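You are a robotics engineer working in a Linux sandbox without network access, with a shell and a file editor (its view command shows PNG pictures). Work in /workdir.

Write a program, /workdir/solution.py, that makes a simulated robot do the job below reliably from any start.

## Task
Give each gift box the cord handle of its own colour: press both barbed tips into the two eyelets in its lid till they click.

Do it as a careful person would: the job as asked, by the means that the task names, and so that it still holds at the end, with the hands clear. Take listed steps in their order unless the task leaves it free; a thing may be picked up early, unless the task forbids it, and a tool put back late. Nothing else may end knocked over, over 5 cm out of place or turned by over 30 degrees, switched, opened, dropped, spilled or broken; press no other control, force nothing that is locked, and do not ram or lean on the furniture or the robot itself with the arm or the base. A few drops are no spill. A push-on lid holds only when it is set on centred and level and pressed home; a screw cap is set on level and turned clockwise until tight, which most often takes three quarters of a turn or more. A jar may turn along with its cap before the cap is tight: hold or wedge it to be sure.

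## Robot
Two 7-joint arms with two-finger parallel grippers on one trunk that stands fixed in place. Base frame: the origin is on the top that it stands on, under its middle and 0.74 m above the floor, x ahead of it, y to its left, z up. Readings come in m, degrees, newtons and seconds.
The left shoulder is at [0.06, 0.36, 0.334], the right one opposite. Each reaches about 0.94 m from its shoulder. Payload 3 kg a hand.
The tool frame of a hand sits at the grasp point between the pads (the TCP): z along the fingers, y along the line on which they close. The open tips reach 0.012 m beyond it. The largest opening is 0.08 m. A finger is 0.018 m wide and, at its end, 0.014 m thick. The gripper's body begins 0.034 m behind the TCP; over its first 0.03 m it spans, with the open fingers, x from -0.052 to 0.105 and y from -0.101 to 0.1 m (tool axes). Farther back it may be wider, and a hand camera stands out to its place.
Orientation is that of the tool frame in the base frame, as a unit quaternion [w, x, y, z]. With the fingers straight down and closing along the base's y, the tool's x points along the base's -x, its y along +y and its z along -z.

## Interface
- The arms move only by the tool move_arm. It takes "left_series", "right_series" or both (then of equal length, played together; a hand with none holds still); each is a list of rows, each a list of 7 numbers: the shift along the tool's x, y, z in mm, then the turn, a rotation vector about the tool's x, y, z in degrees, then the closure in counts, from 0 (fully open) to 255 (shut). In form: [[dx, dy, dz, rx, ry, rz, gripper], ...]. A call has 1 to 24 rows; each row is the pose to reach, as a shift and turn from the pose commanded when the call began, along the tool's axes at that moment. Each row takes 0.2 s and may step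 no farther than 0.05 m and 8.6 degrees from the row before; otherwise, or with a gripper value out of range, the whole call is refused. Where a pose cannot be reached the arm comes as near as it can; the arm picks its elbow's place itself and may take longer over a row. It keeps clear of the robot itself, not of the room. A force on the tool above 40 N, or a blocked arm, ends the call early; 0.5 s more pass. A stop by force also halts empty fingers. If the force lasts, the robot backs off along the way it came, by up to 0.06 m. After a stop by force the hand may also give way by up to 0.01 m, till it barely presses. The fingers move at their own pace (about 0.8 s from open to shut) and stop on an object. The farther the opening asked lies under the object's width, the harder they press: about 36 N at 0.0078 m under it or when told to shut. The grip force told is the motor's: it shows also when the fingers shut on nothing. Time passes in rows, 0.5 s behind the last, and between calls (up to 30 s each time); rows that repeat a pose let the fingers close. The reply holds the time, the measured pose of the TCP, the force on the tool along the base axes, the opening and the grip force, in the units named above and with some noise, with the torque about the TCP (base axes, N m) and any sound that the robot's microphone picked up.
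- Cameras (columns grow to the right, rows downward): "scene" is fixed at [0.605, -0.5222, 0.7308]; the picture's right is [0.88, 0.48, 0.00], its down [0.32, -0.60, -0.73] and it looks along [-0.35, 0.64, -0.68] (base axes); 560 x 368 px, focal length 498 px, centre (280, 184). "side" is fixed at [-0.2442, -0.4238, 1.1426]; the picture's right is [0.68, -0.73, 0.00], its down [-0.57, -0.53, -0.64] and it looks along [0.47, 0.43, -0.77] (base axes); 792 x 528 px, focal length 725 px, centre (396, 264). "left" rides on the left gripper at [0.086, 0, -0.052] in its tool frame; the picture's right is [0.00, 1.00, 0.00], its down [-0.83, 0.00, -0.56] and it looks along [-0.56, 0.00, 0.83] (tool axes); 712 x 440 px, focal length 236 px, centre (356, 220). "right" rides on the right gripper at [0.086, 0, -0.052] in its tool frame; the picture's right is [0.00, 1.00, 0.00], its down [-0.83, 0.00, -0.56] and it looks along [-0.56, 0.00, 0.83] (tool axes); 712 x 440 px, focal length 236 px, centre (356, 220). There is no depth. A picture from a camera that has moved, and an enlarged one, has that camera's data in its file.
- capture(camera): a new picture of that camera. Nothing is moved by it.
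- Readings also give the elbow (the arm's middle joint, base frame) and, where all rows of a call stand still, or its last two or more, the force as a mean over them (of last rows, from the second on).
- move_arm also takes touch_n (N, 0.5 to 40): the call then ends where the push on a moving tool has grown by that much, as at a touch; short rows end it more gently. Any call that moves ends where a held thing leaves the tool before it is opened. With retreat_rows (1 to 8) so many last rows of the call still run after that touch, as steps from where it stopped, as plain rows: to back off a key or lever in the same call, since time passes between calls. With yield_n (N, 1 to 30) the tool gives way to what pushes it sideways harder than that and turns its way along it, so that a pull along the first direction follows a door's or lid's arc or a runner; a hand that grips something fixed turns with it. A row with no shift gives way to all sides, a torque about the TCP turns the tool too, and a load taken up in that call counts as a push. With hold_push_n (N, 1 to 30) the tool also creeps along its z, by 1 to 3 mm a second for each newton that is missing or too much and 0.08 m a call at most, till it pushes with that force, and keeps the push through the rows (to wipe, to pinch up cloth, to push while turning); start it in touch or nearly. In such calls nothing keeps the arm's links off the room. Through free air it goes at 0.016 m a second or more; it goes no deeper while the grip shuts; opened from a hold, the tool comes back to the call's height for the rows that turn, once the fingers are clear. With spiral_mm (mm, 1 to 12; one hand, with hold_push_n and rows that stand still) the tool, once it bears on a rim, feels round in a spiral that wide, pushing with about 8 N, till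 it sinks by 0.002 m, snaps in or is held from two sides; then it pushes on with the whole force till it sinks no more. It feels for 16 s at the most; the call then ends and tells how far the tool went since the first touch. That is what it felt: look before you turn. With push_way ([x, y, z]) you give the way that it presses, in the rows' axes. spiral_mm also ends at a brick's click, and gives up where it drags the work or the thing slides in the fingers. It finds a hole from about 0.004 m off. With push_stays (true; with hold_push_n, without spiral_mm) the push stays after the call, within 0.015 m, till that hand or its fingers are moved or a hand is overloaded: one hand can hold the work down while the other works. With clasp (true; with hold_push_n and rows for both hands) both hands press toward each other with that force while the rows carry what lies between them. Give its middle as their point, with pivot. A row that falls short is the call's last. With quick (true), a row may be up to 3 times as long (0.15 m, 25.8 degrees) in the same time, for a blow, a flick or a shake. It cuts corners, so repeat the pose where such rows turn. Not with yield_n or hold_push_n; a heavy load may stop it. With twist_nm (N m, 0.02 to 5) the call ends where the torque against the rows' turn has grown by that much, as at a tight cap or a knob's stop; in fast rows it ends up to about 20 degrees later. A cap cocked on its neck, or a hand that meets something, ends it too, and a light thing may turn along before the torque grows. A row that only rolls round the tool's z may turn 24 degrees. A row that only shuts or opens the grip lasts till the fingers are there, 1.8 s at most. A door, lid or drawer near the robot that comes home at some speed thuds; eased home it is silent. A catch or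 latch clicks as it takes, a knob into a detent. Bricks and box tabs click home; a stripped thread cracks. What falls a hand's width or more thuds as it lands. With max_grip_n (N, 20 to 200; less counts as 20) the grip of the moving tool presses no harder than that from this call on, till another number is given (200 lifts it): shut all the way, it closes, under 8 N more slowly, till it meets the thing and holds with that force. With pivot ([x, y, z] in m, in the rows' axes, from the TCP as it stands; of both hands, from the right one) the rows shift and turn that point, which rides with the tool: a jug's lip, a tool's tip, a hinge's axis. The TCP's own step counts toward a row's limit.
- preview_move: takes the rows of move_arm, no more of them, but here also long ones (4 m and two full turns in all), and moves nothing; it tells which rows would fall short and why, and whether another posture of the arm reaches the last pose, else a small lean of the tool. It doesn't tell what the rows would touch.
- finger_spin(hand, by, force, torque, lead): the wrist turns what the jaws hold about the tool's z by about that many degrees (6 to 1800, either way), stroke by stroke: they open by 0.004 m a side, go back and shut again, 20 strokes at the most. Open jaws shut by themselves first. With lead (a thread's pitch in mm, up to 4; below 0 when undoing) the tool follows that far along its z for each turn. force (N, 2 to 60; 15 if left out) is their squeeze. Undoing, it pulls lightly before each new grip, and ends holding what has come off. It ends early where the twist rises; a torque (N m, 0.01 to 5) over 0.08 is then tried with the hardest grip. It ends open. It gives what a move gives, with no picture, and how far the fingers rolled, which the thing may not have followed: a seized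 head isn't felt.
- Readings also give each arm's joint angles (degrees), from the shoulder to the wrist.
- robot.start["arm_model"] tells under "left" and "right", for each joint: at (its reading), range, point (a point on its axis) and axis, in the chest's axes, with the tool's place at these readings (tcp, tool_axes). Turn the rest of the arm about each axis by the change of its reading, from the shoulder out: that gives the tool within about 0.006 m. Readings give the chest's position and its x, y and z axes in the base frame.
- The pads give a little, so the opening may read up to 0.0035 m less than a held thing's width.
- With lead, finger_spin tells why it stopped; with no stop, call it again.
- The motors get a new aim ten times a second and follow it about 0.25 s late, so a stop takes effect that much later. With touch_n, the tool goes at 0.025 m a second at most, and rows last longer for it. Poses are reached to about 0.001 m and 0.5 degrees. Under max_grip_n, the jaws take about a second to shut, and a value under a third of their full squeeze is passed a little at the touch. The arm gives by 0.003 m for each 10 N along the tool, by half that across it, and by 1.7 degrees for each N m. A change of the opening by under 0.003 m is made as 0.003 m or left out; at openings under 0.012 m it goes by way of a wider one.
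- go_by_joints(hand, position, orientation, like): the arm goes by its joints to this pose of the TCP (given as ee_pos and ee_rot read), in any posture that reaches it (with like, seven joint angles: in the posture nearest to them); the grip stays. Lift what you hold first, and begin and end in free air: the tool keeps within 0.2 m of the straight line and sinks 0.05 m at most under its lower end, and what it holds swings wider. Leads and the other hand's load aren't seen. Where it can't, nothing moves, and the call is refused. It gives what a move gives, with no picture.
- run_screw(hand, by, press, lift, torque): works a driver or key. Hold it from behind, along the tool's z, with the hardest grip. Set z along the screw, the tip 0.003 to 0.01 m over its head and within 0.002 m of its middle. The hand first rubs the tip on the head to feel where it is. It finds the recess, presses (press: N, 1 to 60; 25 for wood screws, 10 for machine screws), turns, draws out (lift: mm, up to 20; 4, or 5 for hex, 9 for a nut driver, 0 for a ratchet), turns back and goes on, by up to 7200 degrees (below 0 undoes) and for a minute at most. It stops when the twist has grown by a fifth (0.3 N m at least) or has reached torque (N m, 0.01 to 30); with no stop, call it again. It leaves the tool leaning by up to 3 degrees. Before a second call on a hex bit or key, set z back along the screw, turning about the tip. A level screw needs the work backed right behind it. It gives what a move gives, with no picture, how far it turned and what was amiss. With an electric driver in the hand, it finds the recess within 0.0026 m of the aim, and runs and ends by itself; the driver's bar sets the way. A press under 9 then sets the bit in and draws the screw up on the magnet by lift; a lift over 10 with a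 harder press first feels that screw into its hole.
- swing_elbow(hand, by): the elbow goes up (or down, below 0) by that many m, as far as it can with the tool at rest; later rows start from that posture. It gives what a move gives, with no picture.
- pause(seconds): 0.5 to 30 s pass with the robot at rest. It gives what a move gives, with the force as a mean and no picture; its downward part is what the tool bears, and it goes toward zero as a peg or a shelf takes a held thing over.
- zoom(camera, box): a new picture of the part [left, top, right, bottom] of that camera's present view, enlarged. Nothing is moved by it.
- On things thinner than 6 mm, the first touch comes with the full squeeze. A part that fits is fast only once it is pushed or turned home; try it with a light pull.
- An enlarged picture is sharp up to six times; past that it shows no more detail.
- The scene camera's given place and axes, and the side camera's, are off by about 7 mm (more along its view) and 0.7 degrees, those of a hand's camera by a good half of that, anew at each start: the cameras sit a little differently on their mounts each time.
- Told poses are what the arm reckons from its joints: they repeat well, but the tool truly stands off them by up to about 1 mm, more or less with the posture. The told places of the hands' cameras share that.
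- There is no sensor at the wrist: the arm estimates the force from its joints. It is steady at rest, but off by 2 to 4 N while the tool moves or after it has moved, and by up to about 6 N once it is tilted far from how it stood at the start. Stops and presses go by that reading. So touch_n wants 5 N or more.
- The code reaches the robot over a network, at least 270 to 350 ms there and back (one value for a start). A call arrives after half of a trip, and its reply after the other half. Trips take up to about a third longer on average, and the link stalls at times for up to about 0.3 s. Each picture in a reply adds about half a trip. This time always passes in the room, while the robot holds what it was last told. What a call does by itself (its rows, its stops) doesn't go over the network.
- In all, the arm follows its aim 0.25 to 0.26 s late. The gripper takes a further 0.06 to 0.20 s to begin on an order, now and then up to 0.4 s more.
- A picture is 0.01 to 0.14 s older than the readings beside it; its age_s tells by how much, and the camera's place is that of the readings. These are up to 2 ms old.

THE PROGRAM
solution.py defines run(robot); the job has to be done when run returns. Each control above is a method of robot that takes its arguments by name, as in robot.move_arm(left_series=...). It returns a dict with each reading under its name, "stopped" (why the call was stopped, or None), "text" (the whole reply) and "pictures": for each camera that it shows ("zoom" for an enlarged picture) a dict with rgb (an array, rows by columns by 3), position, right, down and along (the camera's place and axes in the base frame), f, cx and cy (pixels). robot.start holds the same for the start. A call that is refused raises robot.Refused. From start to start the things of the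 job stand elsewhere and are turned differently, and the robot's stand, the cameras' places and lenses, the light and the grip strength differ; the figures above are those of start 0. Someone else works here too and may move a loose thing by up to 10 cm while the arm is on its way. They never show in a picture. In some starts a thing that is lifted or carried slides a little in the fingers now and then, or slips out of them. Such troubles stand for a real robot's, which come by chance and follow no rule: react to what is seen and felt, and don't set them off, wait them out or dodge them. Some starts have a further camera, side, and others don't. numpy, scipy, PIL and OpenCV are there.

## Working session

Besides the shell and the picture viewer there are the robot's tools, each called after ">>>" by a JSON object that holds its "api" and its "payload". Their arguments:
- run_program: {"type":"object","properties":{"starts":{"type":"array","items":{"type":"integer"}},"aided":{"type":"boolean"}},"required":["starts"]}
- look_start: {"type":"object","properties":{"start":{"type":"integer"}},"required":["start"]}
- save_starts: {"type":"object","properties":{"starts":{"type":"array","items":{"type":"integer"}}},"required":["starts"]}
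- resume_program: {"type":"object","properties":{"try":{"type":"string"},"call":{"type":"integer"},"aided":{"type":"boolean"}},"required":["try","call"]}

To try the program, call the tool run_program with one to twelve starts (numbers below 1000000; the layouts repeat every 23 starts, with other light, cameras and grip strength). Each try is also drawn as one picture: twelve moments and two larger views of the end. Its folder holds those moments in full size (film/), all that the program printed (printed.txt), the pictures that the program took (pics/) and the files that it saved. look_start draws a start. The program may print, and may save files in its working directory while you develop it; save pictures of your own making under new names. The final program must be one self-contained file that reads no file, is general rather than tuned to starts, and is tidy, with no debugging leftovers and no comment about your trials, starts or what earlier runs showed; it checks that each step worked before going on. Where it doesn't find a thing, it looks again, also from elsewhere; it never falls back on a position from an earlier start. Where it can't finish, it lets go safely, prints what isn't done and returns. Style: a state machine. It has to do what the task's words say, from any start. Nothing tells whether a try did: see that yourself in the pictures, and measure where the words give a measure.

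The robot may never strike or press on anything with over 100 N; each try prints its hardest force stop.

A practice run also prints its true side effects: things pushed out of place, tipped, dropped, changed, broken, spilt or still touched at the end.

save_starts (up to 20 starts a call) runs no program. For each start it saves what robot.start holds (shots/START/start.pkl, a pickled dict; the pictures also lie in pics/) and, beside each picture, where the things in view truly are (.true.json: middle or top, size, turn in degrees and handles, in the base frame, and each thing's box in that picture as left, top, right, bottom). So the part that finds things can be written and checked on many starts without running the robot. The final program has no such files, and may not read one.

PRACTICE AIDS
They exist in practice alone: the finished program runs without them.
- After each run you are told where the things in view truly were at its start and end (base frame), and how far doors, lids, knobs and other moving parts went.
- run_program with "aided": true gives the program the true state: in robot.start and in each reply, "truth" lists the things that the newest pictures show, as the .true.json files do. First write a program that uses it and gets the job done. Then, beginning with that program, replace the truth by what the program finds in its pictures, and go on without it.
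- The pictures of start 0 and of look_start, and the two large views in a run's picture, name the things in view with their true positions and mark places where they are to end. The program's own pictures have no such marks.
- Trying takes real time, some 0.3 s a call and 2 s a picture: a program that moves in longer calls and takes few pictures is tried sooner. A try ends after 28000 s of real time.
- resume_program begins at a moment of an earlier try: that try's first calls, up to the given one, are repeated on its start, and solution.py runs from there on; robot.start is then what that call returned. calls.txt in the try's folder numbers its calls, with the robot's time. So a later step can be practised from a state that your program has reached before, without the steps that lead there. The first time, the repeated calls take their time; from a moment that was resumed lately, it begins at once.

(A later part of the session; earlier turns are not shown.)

View /tmp/m.png

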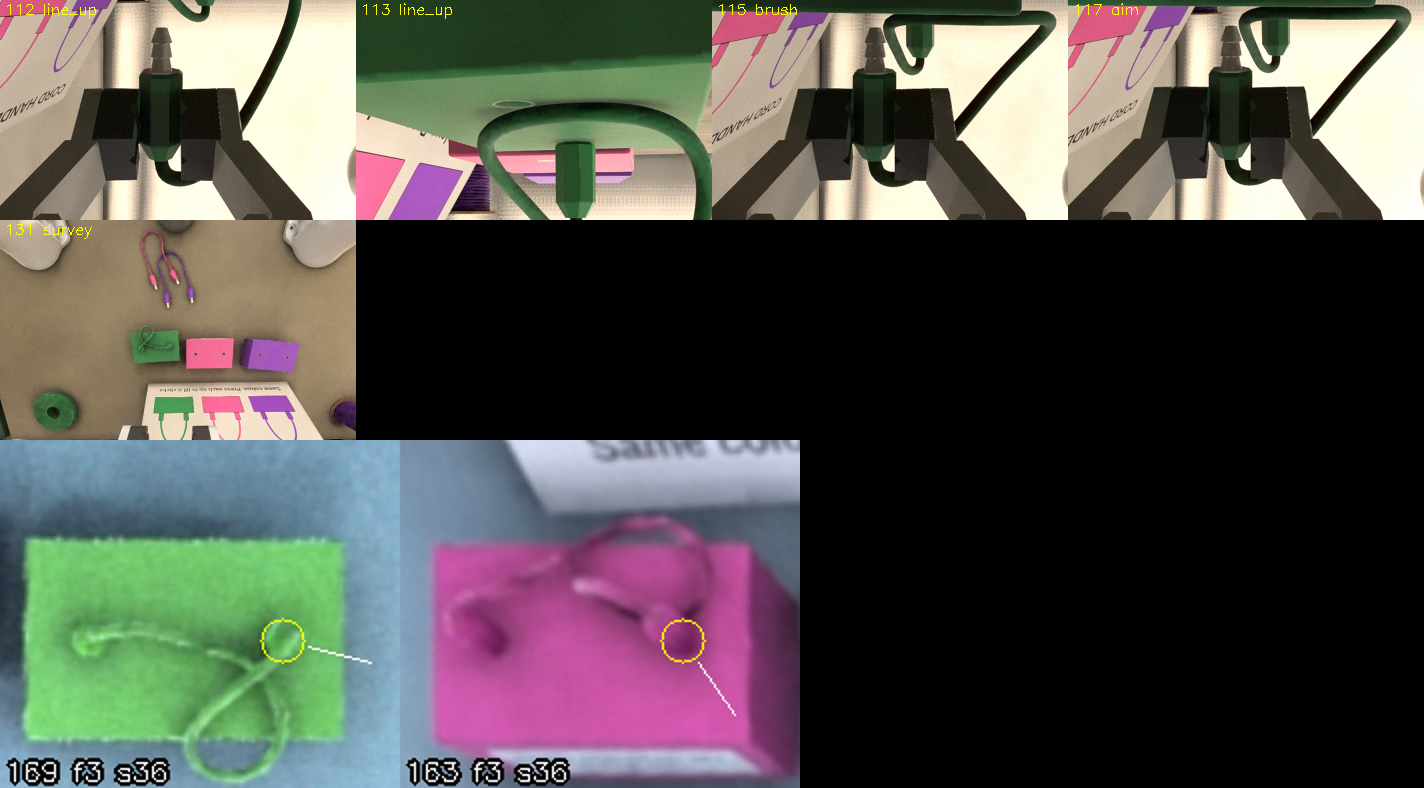

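```bash
cd /workdir; wc -l src/*.py; cat build.sh; cat src/a_head.py; cat src/c_arm.py
```

```text
  189 src/a_head.py
  376 src/b_view.py
  201 src/c_arm.py
  503 src/d_world.py
  500 src/e_job.py
 1769 total
#!/bin/bash
cd /workdir; cat src/a_head.py src/b_view.py src/c_arm.py src/d_world.py src/e_job.py > solution.py
if [ "$1" != final ]; then cat dev/dbg.py >> solution.py; fi
if [ -f "$1" ]; then cat $1 >> solution.py; fi
python -m py_compile solution.py && rm -rf __pycache__ && wc -l solution.py
"""Give each gift box the cord handle of its own colour.

A tip is taken off the table with leaning fingers, turned barb-down and pressed
into an eyelet till it clicks. While the first tip is carried to its box, the
second is laid out on the table where a hand can take it next.

Lengths are in m and angles in degrees. A hand pose is (x, y, z, heading, tilt).
"""
from dataclasses import dataclass, field, replace
from itertools import product, takewhile

import cv2
import numpy as np
from scipy.ndimage import gaussian_filter1d, map_coordinates
from scipy.optimize import least_squares, minimize
from scipy.spatial.transform import Rotation

# The things.
USUAL_BOXES = 3
BOX_HALF = np.array([0.060, 0.0375, 0.030])
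LID_Z = 0.0605
LID_AREA = 4 * BOX_HALF[0] * BOX_HALF[1]
EYELET_GAP = 0.072
EYELET_RADIUS = 0.0035
SLEEVE_LENGTH = 0.024
SLEEVE_RADIUS = 0.0063
BARB_LENGTH = 0.012
TIP_LENGTH = SLEEVE_LENGTH + BARB_LENGTH
CORD_LENGTH = 0.21
# A tip's outline: how far behind the nose, and how far from the axis.
TIP_PROFILE = np.array([(0, 0), (0, 1.55), (4, 2.9), (4, 2.2), (8, 2.9), (8, 2.2), (12, 2.9),
                        (12, 5.15), (13, 6.0), (31.1, 6.0), (36.15, 3.05), (36.15, 0)]) / 1000

# The robot.
POLE = ((0.0, 0.0, 0.1), (-0.17, 0.0, 0.8), 0.03)
LINK_RADIUS = 0.065
CAMERA_AT = np.array([0.086, 0.0, -0.052])
CAMERA_AXES = np.array([[0.0, 1.0, 0.0], [-0.827, 0.0, -0.562], [-0.562, 0.0, 0.827]]).T
SIDE_GIVE = 0.0001  # m per N
PARK_JOINTS = np.array([0.0, -40.0, 0.0, 100.0, 0.0, 120.0, 0.0])

# The method.
GRIP_BACK = 0.019
HEEL_BACK = 0.088
OPENING = 0.028
CAGE = 0.018
CARRY_Z = 0.34
LAY_OUT = 0.165
TRAIL = 0.18
HANG_AHEAD = 0.02
HOVER = 0.028
AIM_HEIGHT = 0.005
BARB_UP = 22.0
SLANTS = (43.0, 50.0, 36.0)
# Fingers that close askew on a lying tip turn it into line: the angles, with what they cost.
SKEWS = {0.0: 0.0, -13.0: 1.0, 13.0: 1.0, -25.0: 4.0, 25.0: 4.0}
# How far from its cord's way a tethered tip may be laid; turned farther, it may get the cord between the pads.
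LAY_TURNS = (0, 15, -15, 30, -30, 60, -60, 100, -100)
DOUBLING_TURNS = (125, -125, 140, -140)
PRESS_HEADINGS = np.arange(-150.0, 151.0, 10.0)
# The second tip lands and is drawn into line by its taut cord: how far out from the eyelet the hand is,
# how high, how much more upright, and how much of its swing is left.
LAY_OUT_PATH = ((0.195, 0.32, 35, 1.0), (0.195, 0.24, 30, 1.0), (0.12, 0.228, 22, 0.7),
                (0.06, 0.195, 12, 0.4), (0.01, 0.145, 5, 0.1))
# Camera places for a view of the table; distance, heading and tilt for views of the eyelets.
VIEWPOINTS = ((0.30, 0.0, 0.50), (0.24, 0.2, 0.40), (0.24, -0.2, 0.40), (0.42, 0.15, 0.42), (0.42, -0.15, 0.42))
CALIBRATION_VIEWS = ((0.2, 0.0, 15.0), (0.27, 55.0, -15.0), (0.2, 0.0, -25.0), (0.27, -55.0, -15.0))
# Where to feel for an eyelet, try after try: ahead of and to the left of where it was seen.
SEARCH = 0.0024 * np.array([(0, 0), (-1, 0), (1, 0), (-2, 0), (2, 0),
                            (-0.5, 0.8), (0.5, -0.8), (0.5, 0.8), (-0.5, -0.8)])
DETOUR_COST = 3.0
HAND_OVER_COST = 5.0
PATIENCE = 24
MOST_FAULTS = 5

UP = np.array([0.0, 0.0, 1.0])
SIDE = np.array([0.0, 1.0, 0.0])
LEVEL = np.array([1.0, 1.0, 0.0])


# ---------------------------------------------------------------- geometry

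def heading(angle):
    """Level unit vector(s) at this angle from the base's x."""
    a = np.radians(angle)
    return np.stack([np.cos(a), np.sin(a), np.zeros_like(a)], -1)


def bearing(vector):
    return float(np.degrees(np.arctan2(vector[1], vector[0])))


def length(vector):
    return np.sqrt(np.einsum("...i,...i", vector, vector))


def unit(vector):
    return vector / length(vector)[..., None]


def wrap(angle):
    return (angle + 180.0) % 360.0 - 180.0


def lean(angle, tilt):
    """Tool axes with the fingers leaning from straight down toward a heading, the camera behind them."""
    ahead, side = heading(angle), heading(np.add(angle, 90.0))
    t = np.radians(tilt)[..., None]
    x = -np.cos(t) * ahead - np.sin(t) * UP
    z = np.sin(t) * ahead - np.cos(t) * UP
    return np.stack([x, np.broadcast_to(side, x.shape), z], -1)


def frames(poses):
    poses = np.asarray(poses, float)
    return poses[..., :3], lean(poses[..., 3], poses[..., 4])


def pose_with(tool_point, place, angle, tilt):
    """The pose that brings a point of the tool frame to a place."""
    return np.r_[place - lean(angle, tilt) @ tool_point, angle, tilt]


def raised(pose, by):
    return pose + np.r_[0.0, 0.0, by, 0.0, 0.0]


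def at_height(pose, z):
    return raised(pose, z - pose[2])


def backed_off(pose):
    """The pose drawn back along the fingers and a little up."""
    return pose + np.r_[0.025 * UP - 0.06 * lean(*pose[3:])[:, 2], 0.0, 0.0]


def finger_drop(tilt):
    """How far the fingers' lowest edge is under the TCP."""
    return heading(abs(tilt)) @ (0.012, 0.009, 0.0)


def looking_at(target, distance, angle, tilt):
    """The pose that has the target in the middle of the hand camera's picture."""
    return pose_with(CAMERA_AT + distance * CAMERA_AXES[:, 2], target, angle, tilt)


def spin_of(turns):
    """The rotation vectors of rotation matrices, in radians."""
    sine = (turns[..., [2, 0, 1], [1, 2, 0]] - turns[..., [1, 2, 0], [2, 0, 1]]) / 2
    size = length(sine) + 1e-12
    return sine * (np.arctan2(size, (np.einsum("...ii", turns) - 1) / 2) / size)[..., None]


def block_distance(points, centre, angle, half):
    x, y, z = np.moveaxis(points - centre, -1, 0)
    cos, sin = np.cos(np.radians(angle)), np.sin(np.radians(angle))
    out = np.abs([cos * x + sin * y, cos * y - sin * x, z]) - np.reshape(half, (3,) + (1,) * x.ndim)
    return np.sqrt((np.maximum(out, 0.0) ** 2).sum(0)) + np.minimum(out.max(0), 0.0)


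def rod_distance(points, start, end, radius):
    offset, way = points - np.asarray(start, float), np.subtract(end, start)
    along, size = offset @ way, way @ way + 1e-12
    share = np.clip(along / size, 0.0, 1.0)
    return np.sqrt(np.abs(np.einsum("...i,...i", offset, offset) + share * (share * size - 2 * along))) - radius


def block_skin(low, high, spacing=21.0):
    """Points all over a block's faces, as spheres of no radius."""
    ticks = [np.linspace(a, b, int(np.ceil((b - a) / spacing)) + 1) for a, b in zip(low, high)]
    grid = np.array(list(product(*ticks)))
    skin = grid[((grid == low) | (grid == high)).any(1)]
    return np.c_[skin, np.zeros(len(skin))]


def hand_spheres():
    """The hand, its camera and the wrist as (x, y, z, radius) in the tool frame; the fingers are apart."""
    body = [block_skin((-17, -102, -60), (17, 102, -34)), block_skin((-28, -102, -110), (28, 102, -70)),
            block_skin((-52, -17, -83), (-30, 17, -45)), block_skin((75, -14, -84), (110, 14, -49)),
            [(x, 0, -105 + 0.4 * x, 8) for x in (40, 55, 70)],
            [(0, 0, z, 48) for z in (-130, -165, -200, -235)],
            [(0, y, -145, 25) for y in (-70, 70)]]
    gap = OPENING * 500
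    fingers = [(x, side * (gap + y), z, 0) for x in (-9, 9) for side in (-1, 1)
               for y, z in ((0, 12), (14, 12), (14, -6), (26, -24))]
    return np.vstack(body) / 1000, np.array(fingers) / 1000


HAND_BODY, HAND_FINGERS = hand_spheres()


# ---------------------------------------------------------------- the arms

class Chain:
    """An arm's kinematics, for many postures at once."""

    def __init__(self, model, chest):
        self.rest = np.array(model["at"])
        self.low, self.high = np.array(model["range"]).T
        self.points = np.array(model["point"]) + chest
        self.axes = unit(np.array(model["axis"]))
        crosses = [np.cross(np.eye(3), axis) for axis in self.axes]
        self.terms = [np.c_[cross, cross @ cross, *line] for cross, *line in zip(crosses, self.points, self.axes)]
        self.tcp = np.array(model["tcp"]) + chest
        self.tool = np.array(model["tool_axes"]).T

    def forward(self, joints):
        """The tool's places and axes, and each joint's point and axis."""
        count = len(joints)
        turn, shift = np.eye(3)[..., None].repeat(count, 2), np.zeros((3, count))
        points, axes = np.zeros((7, 3, count)), np.zeros((7, 3, count))
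        for i, angle in enumerate(np.radians(joints - self.rest).T):
            terms = self.terms[i].T @ turn
            points[i], axes[i] = terms[:, 6] + shift, terms[:, 7]
            turn = turn + np.sin(angle) * terms[:, :3] + (1 - np.cos(angle)) * terms[:, 3:6]
            shift = points[i] - self.points[i] @ turn
        return [np.moveaxis(part, -1, 0) for part in (self.tcp @ turn + shift, self.tool.T @ turn, points, axes)]

    def seeds(self, place, turn):
        """First guesses for each tool pose, with the elbow and the wrist in several postures."""
        postures = np.array([(swing, 30, -0.7 * swing, 130, wrist, 30, 0)
                             for swing in range(-56, 89, 8) for wrist in (-120, 0, 120)], float)
        joints = np.tile(postures, (len(place), 1))
        place, turn = np.repeat(place, len(postures), 0), np.repeat(turn, len(postures), 0)
        reach = place - 0.2 * turn[:, :, 2] - self.points[0]
        joints[:, 0] += np.degrees(np.arctan2(reach[:, 1], reach[:, 0])) * self.axes[0, 2]
        _, tool, _, axes = self.forward(joints)
        rest = tool.transpose(0, 2, 1) @ turn
        roll = np.arctan2(rest[:, 1, 0] - rest[:, 0, 1], rest[:, 0, 0] + rest[:, 1, 1])
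        joints[:, 6] += np.degrees(roll) * np.sign((axes[:, 6] * tool[:, :, 2]).sum(1))
        return joints, len(postures)

    def solve(self, place, turn, joints, rounds=7, fresh=False, lever=0.3):
        """Joint angles near the given ones, and how far each is inside its range (below 0: no solution).

        A fresh guess first keeps its shoulder's swing, then gives it up to get off the joints' limits.
        The lever weighs the tool's turn against its place.
        """
        middle, span = (self.low + self.high) / 2, (self.high - self.low) / 2
        for left in range(18 if fresh else rounds, 0, -1):
            at, tool, points, axes = self.forward(joints)
            error = np.c_[place - at, lever * spin_of(turn @ tool.transpose(0, 2, 1))]
            slope = np.concatenate([np.cross(axes, at[:, None] - points), lever * axes], 2)
            wish = np.zeros_like(joints)
            if left > 9:
                slope[:, 0] = 0.0
            elif fresh and left > 2:
                joints = middle + wrap(joints - middle)
                wish = np.radians(np.sign(middle - joints) * np.clip(np.abs(joints - middle) - span + 16, 0, 16))
            error_left = error - np.einsum("nj,njk->nk", wish, slope)
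            inner = slope.transpose(0, 2, 1) @ slope + 1e-4 * np.eye(6)
            step = wish + (slope @ np.linalg.solve(inner, error_left[..., None]))[..., 0]
            joints = joints + np.degrees(step * np.minimum(1.0, 0.6 / (np.abs(step).max(1, keepdims=True) + 1e-9)))
        return joints, np.where(length(error)[:, None] < 0.002, span - np.abs(joints - middle), -99.0)

    def link_spheres(self, joints):
        """The elbow, the forearm and the wrist as spheres' middles."""
        points, axes = self.forward(joints)[2:]
        share = np.linspace(0.0, 1.0, 6)[:, None]
        elbow, across = points[:, 3, None], 0.05 * axes[:, 3, None]
        forearm = elbow * (1 - share) + points[:, 5, None] * share
        return np.concatenate([elbow + across, elbow - across, forearm], 1)

    def parked_line(self):
        """A line through the parked arm, from its foot to its hand."""
        place, _, points, _ = self.forward(PARK_JOINTS[None])
        return [points[0, 0] * LEVEL, points[0, 0], points[0, 2], points[0, 5], place[0] + 0.05 * UP]


class Arm:
    """One arm: its readings, its moves and its camera."""

    def __init__(self, robot, side):
        self.robot, self.side = robot, side
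        self.chain = Chain(robot.start["arm_model"][side], np.array(robot.start["chest position"]))
        self.neighbour = [point * [1, -1, 1] for point in self.chain.parked_line()]
        self.foot = self.chain.points[0] * LEVEL
        self.reply = robot.start
        self.closure = 0.0
        self.mount = np.zeros(6)
        self.parked = False
        lens = robot.start["pictures"][side]
        self.focal, self.picture_size = lens["f"], np.array(lens["rgb"].shape[1::-1])

    def read(self, name):
        return np.array(self.reply[f"{self.side}_{name}"], float)

    @property
    def place(self):
        return self.read("ee_pos")

    @property
    def turn(self):
        return Rotation.from_quat(np.roll(self.read("ee_rot"), -1)).as_matrix()

    @property
    def joints(self):
        return self.read("joint angles")

    @property
    def pose(self):
        turn = self.turn
        angle = bearing(turn[:, 1]) - 90.0
        return np.r_[self.place, angle, np.degrees(np.arctan2(turn[:, 2] @ heading(angle), -turn[2, 2]))]

    @property
    def holds(self):
        """Whether the fingers are shut on something as thick as a tip."""
        return self.closure > 250 and 0.008 < self.read("gripper_width") < 0.015

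    def send(self, rows, **options):
        self.reply = self.robot.move_arm(**{f"{self.side}_series": rows}, **options)
        return not self.reply["stopped"]

    def row(self, origin, place, turn):
        shift = origin[1].T @ (place - origin[0]) * 1000
        spin = Rotation.from_matrix(origin[1].T @ turn).as_rotvec(degrees=True)
        return [*map(float, shift), *map(float, spin), self.closure]

    def steps(self, poses, stride, swing):
        """Tool frames from here through the poses, no more than a stride and a swing apart."""
        steps = [(self.place, self.turn)]
        for place, turn in zip(*frames(poses)):
            last_place, last_turn = steps[-1]
            spin = Rotation.from_matrix(last_turn.T @ turn).as_rotvec(degrees=True)
            count = int(max(np.linalg.norm(place - last_place) / stride, np.linalg.norm(spin) / swing)) + 1
            steps += [(last_place + (place - last_place) * share,
                       last_turn @ Rotation.from_rotvec(spin * share, degrees=True).as_matrix())
                      for share in np.arange(1, count + 1) / count]
        return steps

    def reaches(self, poses):
        """Whether the robot expects to get through these poses from its present posture."""
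        steps = self.steps(poses, 0.25, 30.0)
        rows = [self.row(steps[0], *step) for step in steps[1:25]]
        return "short" not in self.robot.preview_move(**{f"{self.side}_series": rows})["text"]

    def follow(self, poses, stride=0.035, **options):
        """Go through the poses in straight lines; tell whether the last one was reached."""
        steps = self.steps(poses, stride, 7.5)
        for first in range(0, len(steps) - 1, 22):
            if not self.send([self.row(steps[first], *step) for step in steps[first + 1:first + 23]], **options):
                return False
        return self.is_at(*steps[-1])

    def is_at(self, place, turn):
        off = Rotation.from_matrix(self.turn.T @ turn).magnitude()
        return np.linalg.norm(self.place - place) < 0.005 and np.degrees(off) < 3.0

    def nudge(self, shift, **options):
        """Shift the commanded pose by a short step in base axes."""
        row = self.row((np.zeros(3), self.turn), np.asarray(shift, float), self.turn)
        return self.send([row, row], **options)

    def set_opening(self, width):
        self.closure = float(255 * (1 - width / 0.08))

    def grip(self, width):
        self.set_opening(width)
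        self.send([[0, 0, 0, 0, 0, 0, self.closure]] * 3)

    def swing_to(self, joints, splits=2):
        """Go to a posture by the joints, in shorter legs if need be; tell whether that worked."""
        place, turn = (part[0] for part in self.chain.forward(joints[None])[:2])
        quaternion = np.roll(Rotation.from_matrix(turn).as_quat(), 1)
        try:
            self.reply = self.robot.go_by_joints(hand=self.side, position=place.tolist(),
                                                 orientation=quaternion.tolist(), like=joints.tolist())
        except self.robot.Refused:
            return splits > 0 and all(self.swing_to(stop, splits - 1) for stop in ((self.joints + joints) / 2, joints))
        return self.is_at(place, turn) and not self.reply["stopped"]

    def from_camera(self, point):
        return CAMERA_AXES.T @ (self.turn.T @ (point - self.place) - CAMERA_AT)

    def sees(self, point):
        """Whether a point is in the part of the camera's picture that the fingers leave free."""
        right, down, along = self.from_camera(point)
        return abs(right) < 1.35 * along and -0.85 * along < down < 0.05 * along

    def look(self, target=None, radius=None):
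        """A picture from the hand's camera: all of it, or enlarged about a target."""
        if target is None:
            return View(self.robot.capture(camera=self.side)["pictures"][self.side], self.mount)
        seen = self.from_camera(target)
        depth, size = max(seen[2], 0.02), self.picture_size
        half = size / size[1] * np.clip(self.focal * radius / depth, size[1] / 12, size[1] / 2)
        middle = np.clip(size / 2 + self.focal * seen[:2] / depth, half, size - half)
        box = np.round(np.r_[middle - half, middle + half]).astype(int).tolist()
        return View(self.robot.zoom(camera=self.side, box=box)["pictures"]["zoom"], self.mount)
```

```bash
cd /workdir; cat src/d_world.py
```

```text
# ---------------------------------------------------------------- the table and what is on it

@dataclass(eq=False)
class Box:
    hue: float
    middle: np.ndarray
    angle: float
    seated: list = field(default_factory=lambda: [False, False])
    mishaps: int = 0
    tried: list = field(default_factory=list)

    @property
    def empty(self):
        return [which for which in (0, 1) if not self.seated[which]]

    @property
    def anchor(self):
        """Where the cord leaves the tip that is in, or None."""
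        return self.eyelet(self.seated.index(True)) + SLEEVE_LENGTH * UP if any(self.seated) else None

    def eyelet(self, which):
        return self.middle + (which - 0.5) * EYELET_GAP * heading(self.angle)

    def corners(self):
        axes = np.array([heading(self.angle), heading(self.angle + 90.0), UP])
        return self.middle * [1, 1, 0.5] + (np.array(list(product((-1, 1), repeat=3))) * BOX_HALF) @ axes


@dataclass(eq=False)
class Tip:
    """A tip that lies flat: the middle of its sleeve's front face and its barb's heading.

    It is covered when another handle lies across its cord.
    """
    box: Box
    front: np.ndarray
    angle: float
    score: float = 0.0
    covered: bool = False

    @property
    def middle(self):
        return self.front - SLEEVE_LENGTH / 2 * heading(self.angle)

    @property
    def grip(self):
        return self.front - GRIP_BACK * heading(self.angle)

    def is_apart_from(self, other):
        return np.linalg.norm(self.middle - other.middle) > 0.011


@dataclass(eq=False)
class Hold:
    """A tip in the fingers: its nose in the tool frame, and its slant from the tool's x toward the tool's z.

    Its yaw is how far it points out of the plane between the pads.
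    """
    nose: np.ndarray
    slant: float
    yaw: float = 0.0
    is_seen: bool = True

    @classmethod
    def of(cls, tip, place, turn):
        axis = unit(heading(tip.angle) @ turn * [1, 0, 1])
        return cls((tip.grip - place) @ turn * [1, 0, 1] + (BARB_LENGTH + GRIP_BACK) * axis, bearing(axis[::2]))

    @property
    def axis(self):
        return heading(self.slant)[[0, 2, 1]]

    @property
    def middle(self):
        return self.nose - TIP_LENGTH / 2 * self.axis

    @property
    def stick_out(self):
        return self.nose @ self.axis

    @property
    def is_fit_to_press(self):
        """Whether the tip slants so that the hand can set it upright, and is held near the end of its sleeve."""
        return 27.0 < self.slant < 62.0 and abs(self.yaw) < 5.0 and 0.026 < self.stick_out < 0.0355

    def is_like(self, other):
        return length(self.nose - other.nose) < 0.0013 and abs(self.slant - other.slant) < 3.0

    def upright(self, place, angle):
        """The hand's pose that has the nose at a place, pointing down."""
        return pose_with(self.nose, place, angle, 90.0 - self.slant)


class World:
    """What the arms have to keep clear of."""

    def __init__(self):
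        self.boxes = []
        self.tips = []
        self.cords = {}
        self.chart_foot = 0.52

    def distance(self, points, arm=None):
        """From points to the nearest thing on the table or round it; for an arm, the other arm is one of them."""
        x, y, z = np.moveaxis(points, -1, 0)
        behind = x - self.chart_foot
        gaps = [np.maximum(0.486 * z - 0.874 * behind, z - 0.235), 0.19 - behind, 0.56 - np.abs(y),
                rod_distance(points, (0, 0, 0), (0, 0, 0.04), 0.06),
                block_distance(points, (-0.015, 0, 0.1), 0.0, (0.1, 0.035, 0.02)),
                rod_distance(points, *POLE)]
        if arm is not None:
            gaps += [rod_distance(points, *ends, 0.125) for ends in zip(arm.neighbour, arm.neighbour[1:])]
        for box in self.boxes:
            gaps.append(block_distance(points, box.middle * [1, 1, 0.5], box.angle, BOX_HALF))
            gaps += [rod_distance(points, box.eyelet(which), box.eyelet(which) + 0.02 * UP, 0.007)
                     for which in (0, 1) if box.seated[which]]
        return np.min(gaps, 0)

    def hand_cost(self, arm, place, turn, slack=0.0):
        """How tight it is for the hand at each tool pose; infinite where it would touch."""
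        body = place[:, None] + HAND_BODY[:, :3] @ turn.transpose(0, 2, 1)
        fingers = place[:, None] + HAND_FINGERS[:, :3] @ turn.transpose(0, 2, 1)
        gaps = np.minimum(self.distance(body, arm), rod_distance(body, arm.foot, arm.foot + 0.08 * UP, 0.11))
        room = (np.minimum(gaps + slack, body[..., 2] + 0.004) - HAND_BODY[:, 3]).min(1)
        return 2 * squeeze(room, 0.005, 0.025) + squeeze(self.distance(fingers).min(1) + slack / 3, 0.001, 0.004)

    def cord_gap(self, start, end, boxes):
        """How far from a line on the table the handles of these boxes keep, but for a few specks."""
        places = np.vstack([np.ones((6, 3))] + [self.cords[box] for box in boxes if box in self.cords])
        return np.partition(rod_distance(places * LEVEL, start * LEVEL, end * LEVEL, 0.0), 5)[5]

    def tangle(self, start, end, box):
        """How likely this box's handle is to catch another when laid along a line: from 0 to 1."""
        gap = self.cord_gap(start, end, [other for other in self.boxes if other is not box])
        return float(np.clip((0.06 - gap) / 0.05, 0.0, 1.0) ** 2)

    def table_room(self, arms, start, end):
        """How far a line on the table keeps from the boxes, the chart and the robot."""
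        places = np.linspace(start, end, 6) * LEVEL + 0.03 * UP
        return min(self.distance(places, arm).min() for arm in arms)

    def arm_cost(self, arm, joints, slack=0.0):
        """How tight it is for the arm in each posture; the elbow, whose place is unsure, shuns the cameras' pole."""
        links = arm.chain.link_spheres(joints)
        room = np.minimum(self.distance(links, arm), links[..., 2]).min(1) - LINK_RADIUS + slack
        from_pole = rod_distance(links, *POLE).min(1) - LINK_RADIUS + slack
        return squeeze(room, 0.005, 0.05) + 4.0 * squeeze(from_pole, 0.015, 0.06)


def squeeze(room, least, ample):
    """A cost that is nothing with ample room, 1 with the least, and infinite below that."""
    return np.where(room < least, np.inf, np.clip((ample - room) / (ample - least), 0.0, 1.0) ** 2)


# ---------------------------------------------------------------- planning

@dataclass(eq=False)
class Plan:
    """Poses for a hand to follow, with the arm's postures at the first and the last of them."""
    cost: float
    arm: Arm
    poses: np.ndarray
    joints: tuple
    about: object = None

    def is_like(self, other):
        off = np.abs(self.poses[-1] - other.poses[-1])
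        return self.arm is other.arm and off[:3].max() < 0.03 and np.abs(wrap(off[3:])).max() < 12.0


def easiest(plans):
    return sorted((plan for plan in plans if np.isfinite(plan.cost)), key=lambda plan: plan.cost)


def fresh_first(plans, box):
    """The plans, easiest first; those that were tried before for the box's next tip cost more."""
    return easiest(replace(plan, cost=plan.cost + 4.0 * sum(map(plan.is_like, box.tried))) for plan in plans)


def least_cost(plans):
    return min((plan.cost for plan in plans), default=np.inf)


def rehearse(world, arm, joints, paths, slack=0.0):
    """The strain on an arm that follows each path from a posture at its first pose.

    Near a limit of one of its joints, the elbow's apart, the robot swings the arm in ways that can't be foreseen.
    So it does where a nearly straight wrist has to whirl round.
    """
    strain = world.arm_cost(arm, joints, slack)
    for k in range(1, paths.shape[1]):
        change = paths[:, k] - paths[:, k - 1]
        change[:, 3] = wrap(change[:, 3])
        count = int((np.abs(change) / [0.07, 0.07, 0.07, 15.0, 15.0]).max()) + 1
        for step in range(1, count + 1):
            before = joints
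            joints, margins = arm.chain.solve(*frames(paths[:, k - 1] + change * step / count), before, rounds=4)
            margins = margins + 250.0 * slack
            limits = squeeze(margins.min(1), 4.0, 22.0) + 3.0 * squeeze(np.delete(margins, 3, 1).min(1), 4.0, 16.0)
            whirl = np.clip(np.abs(joints - before)[:, 4] / 15.0 - 1.5, 0.0, 3.0)
            strain = np.maximum(strain, limits + whirl + world.arm_cost(arm, joints, slack))
    return joints, strain


def rate(world, arm, options, key=0):
    """Plans for those options (path, cost of its own, what it is about) that the arm can follow, easiest first.

    The postures are sought at the pose numbered key.
    """
    if not options:
        return []
    paths = np.array([option[0] for option in options], float)
    place, turn = frames(paths)
    tight = np.zeros(len(paths))
    for k in sorted(range(paths.shape[1]), key=lambda k: abs(k - key)):
        free = np.isfinite(tight)
        tight[free] = np.maximum(tight[free], world.hand_cost(arm, place[free, k], turn[free, k]))
    index = np.flatnonzero(np.isfinite(tight))
    joints, count = arm.chain.seeds(place[index, key], turn[index, key])
    index = np.repeat(index, count)
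    for k in range(key, -1, -1):
        joints, margins = arm.chain.solve(place[index, k], turn[index, k], joints, fresh=k == key)
        keep = np.flatnonzero(margins.min(1) > 4.0)
        keep = keep[np.unique(np.c_[index[keep], np.round(joints[keep] / 8.0)], return_index=True, axis=0)[1]]
        index, joints = index[keep], joints[keep]
    if not len(index):
        return []
    last, strain = rehearse(world, arm, joints, paths[index])
    total = tight[index] + strain + (joints[:, 2] ** 2 + last[:, 2] ** 2) / 200.0 ** 2
    best = {(index[i], *np.round(joints[i, 4:] / 90.0)): i for i in np.argsort(-total)}
    return easiest(Plan(total[i] + options[n][1], arm, paths[n], (joints[i], last[i]), options[n][2])
                   for (n, *_), i in best.items())


def routes(world, arm, start, goal, load=None):
    """(cost, postures to go through) for the ways from one posture to another, easiest first.

    The load is the box whose handle is in the hand. It is carried low over the open table;
    where its cord is fast in the box, the hand stays near there and turns little.
    """
    anchor = load and load.anchor
    ends, turns = arm.chain.forward(np.array([start, goal]))[:2]
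    cramped = np.isinf(world.hand_cost(arm, ends[:1], turns[:1]) + world.arm_cost(arm, start[None]))[0]
    ways = [[goal]]
    if anchor is None:
        ways += [[(start + goal) / 2 + [swing, -lift, 0, -lift / 2, 0, 0, 0], goal]
                 for lift, swing in product((15, 30), (0, -25, 25))] + [[PARK_JOINTS, goal]]
    for count in (1, 2, 3):
        share = np.arange(1, count + 1)[:, None] / (count + 1)
        places = ends[0] + (ends[1] - ends[0]) * share + 0.02 * UP
        joints, margins = arm.chain.solve(places, turns[0], start + (goal - start) * share, lever=0.0)
        if margins.min() > 2.0:
            ways.append([*joints, goal])

    def cost(way):
        stops = [start, *way]
        joints = np.vstack([np.linspace(a, b, 24 // len(way) + 2)[1:] for a, b in zip(stops, stops[1:])])
        place, turn = arm.chain.forward(joints)[:2]
        tight = world.hand_cost(arm, place, turn) + world.arm_cost(arm, joints)
        escape = np.argmax(np.isfinite(tight)) if cramped else 0
        dip = max(ends[:, 2].min() - 0.02 - place[:, 2].min(), 0.0)
        total = tight[escape:].max() + 0.5 * escape + 30 * dip + 0.1 * len(way)
        if load is not None:
            total += 8 * np.maximum(place.max(0) - [load.middle[0], np.inf, CARRY_Z + 0.04], 0.0).sum()
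        if anchor is not None:
            swing = length(spin_of(turn[:-1].transpose(0, 2, 1) @ turn[1:])).sum()
            total += squeeze(CORD_LENGTH - np.linalg.norm(place - anchor, axis=1).max(), 0.025, 0.05)
            total += (np.degrees(swing) / 180.0) ** 4
        return float(total)

    return sorted((way for way in zip(map(cost, ways), ways) if np.isfinite(way[0])), key=lambda way: way[0])


def effort(start, goal):
    return float((((goal - start) / 250.0) ** 2).sum())


def reached_from(world, start, plans, load=None, count=6):
    """The easiest of the plans when the way to them from a posture is counted in."""
    plans = easiest(replace(plan, cost=plan.cost + effort(start, plan.joints[0])) for plan in plans)[:count]
    for plan in plans:
        ways = routes(world, plan.arm, start, plan.joints[0], load)
        plan.cost += ways[0][0] if ways else np.inf
    return easiest(plans)


def grasp_pose(tip, angle, tilt):
    """The pose that has the sleeve between the pads and the fingers' lowest edge just off the table."""
    return np.r_[tip.grip[:2], finger_drop(tilt) + (0.001 if abs(tilt) > 20.0 else 0.002), angle, tilt]


def way_down(grasp, box):
    """Straight down to a grasp, from as high as the tip can be lifted again."""
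    return [at_height(grasp, 0.14 if any(box.seated) else CARRY_Z), raised(grasp, 0.11), raised(grasp, 0.035), grasp]


def way_in(hold, eyelet, angle):
    """From over the eyelet to the seat, and away along the fingers."""
    seat = hold.upright(eyelet - BARB_LENGTH * UP, angle)
    return [hold.upright(eyelet + HOVER * UP, angle), seat, backed_off(seat)]


def crowding(world, tip):
    """The cost of cords and tips where the fingers close on a tip; another handle's cord may be lifted along."""
    place, side = tip.grip, heading(tip.angle + 90.0)
    own = min(world.cord_gap(place + 0.02 * way, place + 0.026 * way, [tip.box]) for way in (side, -side))
    other = world.cord_gap(place - 0.024 * side, place + 0.024 * side, set(world.boxes) - {tip.box})
    blocked = any(length(near.middle - place - 0.021 * way) < 0.02
                  for near, way in product(set(world.tips) - {tip}, (side, -side)))
    return 1.5 * (own < 0.008) + 7.0 * (other < 0.014) + 8.0 * blocked + 4.0 * tip.covered


def usual_hold(slant):
    """How a tip sits in fingers that took it leaning toward its barb."""
    tip = Tip(None, SLEEVE_RADIUS * UP, 0.0)
    return Hold.of(tip, *frames(grasp_pose(tip, 180.0, -slant)))


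def slant_cost(slant):
    return ((slant - SLANTS[0]) / 15.0) ** 2


def plan_takes(world, arm, tips, slant, skews=(0.0,)):
    """Plans for taking any of these tips with the fingers leaning toward the barb."""
    def has_room(tip, skew):
        """At the steepest slant the hand's heel is too low to pass over another tip."""
        heel = tip.front - HEEL_BACK * heading(tip.angle + skew)
        others = [other for other in world.tips if other.box is not tip.box]
        return slant < max(SLANTS) or all(length(other.middle - heel) > 0.04 for other in others)

    options = [(way_down(grasp_pose(tip, tip.angle + 180.0 + skew, -slant), tip.box), slant_cost(slant) + SKEWS[skew], tip)
               for tip, skew in product(tips, skews) if has_room(tip, skew)]
    return rate(world, arm, options, key=3)


def plan_any_take(world, arm, tips, turns=(180.0,), skews=(0.0,)):
    """Plans for taking a tip in whatever way there is room for; with the camera over its barb it can be regripped."""
    options = [(way_down(grasp_pose(tip, tip.angle + turn + skew, tilt), tip.box),
                (tilt / 60.0) ** 2 + DETOUR_COST * (not turn) + SKEWS[skew] / 2, tip)
               for tip, turn, skew, tilt in product(tips, turns, skews, (-42, -28, -14, 0, 14, 24))]
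    return rate(world, arm, options, key=3)


def plan_last_eyelet(world, arm, hold, box):
    """Plans for pressing a held tip into the eyelet that is left."""
    which, = box.empty
    eyelet = box.eyelet(which)
    to_first = bearing(box.middle - eyelet)
    options = [([hold.upright(eyelet + 0.08 * UP, angle)] + way_in(hold, eyelet, angle),
                float(abs(wrap(angle + 180.0 - to_first)) < 25.0), which) for angle in PRESS_HEADINGS]
    return rate(world, arm, options, key=2)


def plan_first_eyelet(world, arm, hold, box, ways_out):
    """Plans for letting the hanging tip down on the table and going on from there to an eyelet in view."""
    seats = rate(world, arm, [(way_in(hold, box.eyelet(which), angle), 0.0, (which, angle))
                              for which, angle in product((0, 1), PRESS_HEADINGS)], key=1)
    seats, plans = sorted({seat.about for seat in seats}), []
    for swings in ((0.0,), (-35.0, 35.0), (-75.0, 75.0)):
        options = []
        for (which, out, cost), (there, angle), swing in product(ways_out, seats, swings):
            if which == there and abs(wrap(out - angle)) >= 75.0:
                last = way_in(hold, box.eyelet(which), angle)
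                path = []
                for far, z, upright, share in LAY_OUT_PATH:
                    place = last[0][:3] + far * heading(out) - share * HANG_AHEAD * heading(angle + share * swing)
                    path.append(np.r_[place[:2], z, angle + share * swing, last[0][4] - upright])
                options.append((path + last, cost + abs(swing) / 100.0, which))
        plans += rate(world, arm, options, key=len(LAY_OUT_PATH) + 1)
        if least_cost(plans) < 4.0:
            break
    return easiest(plans)


def second_tip_costs(world, arms, tips):
    """For places where the second tip of a box might lie: how hard it would be to take it at all, and to press it in."""
    any_way, direct = dict.fromkeys(tips, 10.0), dict.fromkeys(tips, 10.0)
    for arm in arms:
        for take in plan_any_take(world, arm, tips):
            any_way[take.about] = min(any_way[take.about], take.cost)
        for slant in SLANTS:
            presses = plan_last_eyelet(world, arm, usual_hold(slant), tips[0].box)
            for take, press in product(plan_takes(world, arm, tips, slant), presses):
                twist = (wrap(press.poses[0, 3] - take.poses[0, 3]) / 130.0) ** 4
                cost = take.cost + press.cost + effort(take.joints[0], press.joints[0]) + twist
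                direct[take.about] = min(direct[take.about], cost)
    return np.array(list(any_way.values())), np.array(list(direct.values()))


def lay_outs(world, arms, box):
    """For a box without tips: (eyelet, heading from it, cost) for each good way to lay out the second tip."""
    found = []
    for which in () if any(box.seated) else (0, 1):
        tips = [Tip(box, (box.eyelet(which) + LAY_OUT * heading(out)) * LEVEL + SLEEVE_RADIUS * UP, out)
                for out in range(60, 301, 10)]
        box.seated[which] = True
        any_way, direct = second_tip_costs(world, arms, tips)
        box.seated[which] = False
        costs = gaussian_filter1d(0.8 * any_way + 0.2 * direct, 1.0, mode="constant", cval=10.0) + 0.5 * direct.min()
        for tip, cost in zip(tips, costs):
            line = tip.front - 0.06 * heading(tip.angle), tip.front + 0.02 * heading(tip.angle)
            if world.table_room(arms, *line) > 0.025:
                found.append((which, tip.angle, cost + 6.0 * world.tangle(*line, box)))
    return sorted(found, key=lambda way: way[2])[:10]


def plan_press(world, arm, hold, box, ways_out):
    """Plans for pressing a held tip into the box."""
    if any(box.seated):
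        return fresh_first(plan_last_eyelet(world, arm, hold, box), box)
    return fresh_first(plan_first_eyelet(world, arm, hold, box, ways_out), box)


def plan_presses(world, arms, box):
    """For each arm and slant: the plans for pressing the box's next tip in."""
    ways_out = lay_outs(world, arms, box)
    return {(arm, slant): plan_press(world, arm, usual_hold(slant), box, ways_out)
            for arm, slant in product(arms, SLANTS)}


def onward_cost(world, joints, presses, box):
    """How hard it is to get from a posture to the best of these presses; only a tethered tip may have no way there."""
    return least_cost(reached_from(world, joints, presses, box) if any(box.seated) else presses)


def plan_handle(world, arms, box, tips):
    """Plans for taking one of these tips, with what follows counted in: pressing it in, or else a regrip first."""
    plans, presses = [], plan_presses(world, arms, box)
    for arm in arms:
        for slant in SLANTS:
            plans += [replace(take, cost=take.cost + onward_cost(world, take.joints[0], presses[arm, slant], box))
                      for take in plan_takes(world, arm, tips, slant, SKEWS)[:4]]
        rest = min(least_cost(ways) + HAND_OVER_COST * (presser is not arm) for (presser, _), ways in presses.items())
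        plans += [replace(take, cost=take.cost + DETOUR_COST + min(rest, 20.0) + any(box.seated))
                  for take in plan_any_take(world, arm, tips, (180.0, 0.0), SKEWS)]
    return easiest(plans)


def free_spots(world, arms, box):
    """(cost, tip, where its cord comes from) for places where a box's tip can be laid."""
    def lying(place, angle):
        return Tip(box, place * LEVEL + SLEEVE_RADIUS * UP, angle)

    if any(box.seated):
        turns = LAY_TURNS + (DOUBLING_TURNS if box.mishaps > 4 else ())
        spots = [((turn / 90.0) ** 2, lying(box.anchor + (LAY_OUT - abs(turn) / 4000) * heading(out), out + turn),
                  box.anchor + 0.08 * heading(out)) for out, turn in product(range(70, 291, 10), turns)]
    else:
        tips = [lying(np.array([x, y, 0.0]), angle) for x, y, angle in
                product((0.16, 0.22, 0.28, 0.34), np.arange(-0.4, 0.41, 0.08), range(0, 360, 30))]
        spots = [(0.3 * bool(bend), tip, tip.front - TRAIL * heading(tip.angle + bend))
                 for tip, bend in product(tips, (0, -50, 50))]
    return [(cost + 6.0 * world.tangle(source, tip.front, box), tip, source) for cost, tip, source in spots
            if world.table_room(arms, source, tip.front) > 0.025]


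def later_costs(world, presses, tips):
    """For places where a tip might be left: how hard it would be for either hand to take it and press it in."""
    costs = dict.fromkeys(tips, 20.0)
    for (arm, slant), plans in presses.items():
        for take in plan_takes(world, arm, list(costs), slant) if plans else []:
            costs[take.about] = min(costs[take.about], HAND_OVER_COST + take.cost + least_cost(plans))
    return [costs[tip] for tip in tips]


def plan_lay_down(world, arms, arm, hold, box, regrip):
    """Plans for laying the held tip flat, or with its barb a little up, and its cord drawn out behind it.

    Those that are about a tip end with a new grip on it, the others with the hand drawn back.
    """
    backward = hold.axis[0] < 0
    flat = -wrap(hold.slant - 180.0 * backward)
    tilts = {np.clip(flat - up, -50.0, 24.0): up / 15.0 for up in ((0.0,) if backward else (BARB_UP, 0.0))}
    gripped = hold.nose - (BARB_LENGTH + GRIP_BACK) * hold.axis
    stops = ((0.0, 0.12),) if any(box.seated) else ((1.0, 0.32), (1.0, 0.245), (0.45, 0.115))
    spots, presses, plans = free_spots(world, arms, box), plan_presses(world, arms, box), []
    slants = [slant for slant in SLANTS if regrip and not backward and presses[arm, slant]]
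    for slant in slants + [None] if spots else []:
        takes = [grasp_pose(tip, tip.angle + 180.0, -(slant or SLANTS[0])) for _, tip, _ in spots]
        tight = world.hand_cost(arm, *frames(takes))
        if not slant:
            tight = np.minimum(tight, 3.0) + later_costs(world, presses, [tip for _, tip, _ in spots])
        options = []
        for ((cost, tip, source), take, more), tilt in product(zip(spots, takes, tight), tilts):
            place = take[:3] * LEVEL + SLEEVE_RADIUS * UP - 0.003 * tilts[tilt] * heading(tip.angle)
            end = pose_with(gripped, place, take[3] - 180.0 * backward, tilt)
            end[2] = max(end[2], grasp_pose(tip, 0.0, tilt)[2]) + 0.001
            back = np.r_[(source - end[:3])[:2], 0.0, 0.0, 0.0]
            last = take if slant else backed_off(end)
            path = [at_height(end + share * back, z) for share, z in stops] + [raised(end, 0.025), end]
            options.append((path + [last, at_height(last, 0.14)], cost + more + tilts[tilt], tip if slant else None))
        options = sorted(options, key=lambda option: option[1])[:400]
        for plan in fresh_first(rate(world, arm, options, key=len(stops) + 2), box)[:8]:
            onward = onward_cost(world, plan.joints[-1], presses[arm, slant], box) if slant else 0.0
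            plans.append(replace(plan, cost=plan.cost + onward + slant_cost(slant or SLANTS[0])))
    return easiest(plans)


def plan_put_back(world, arm, grasp, box):
    """Plans for putting the held tip back where it was taken."""
    return rate(world, arm, [(way_down(grasp, box) + [raised(grasp, 0.035), raised(grasp, 0.11)], 40.0, None)], key=3)
```

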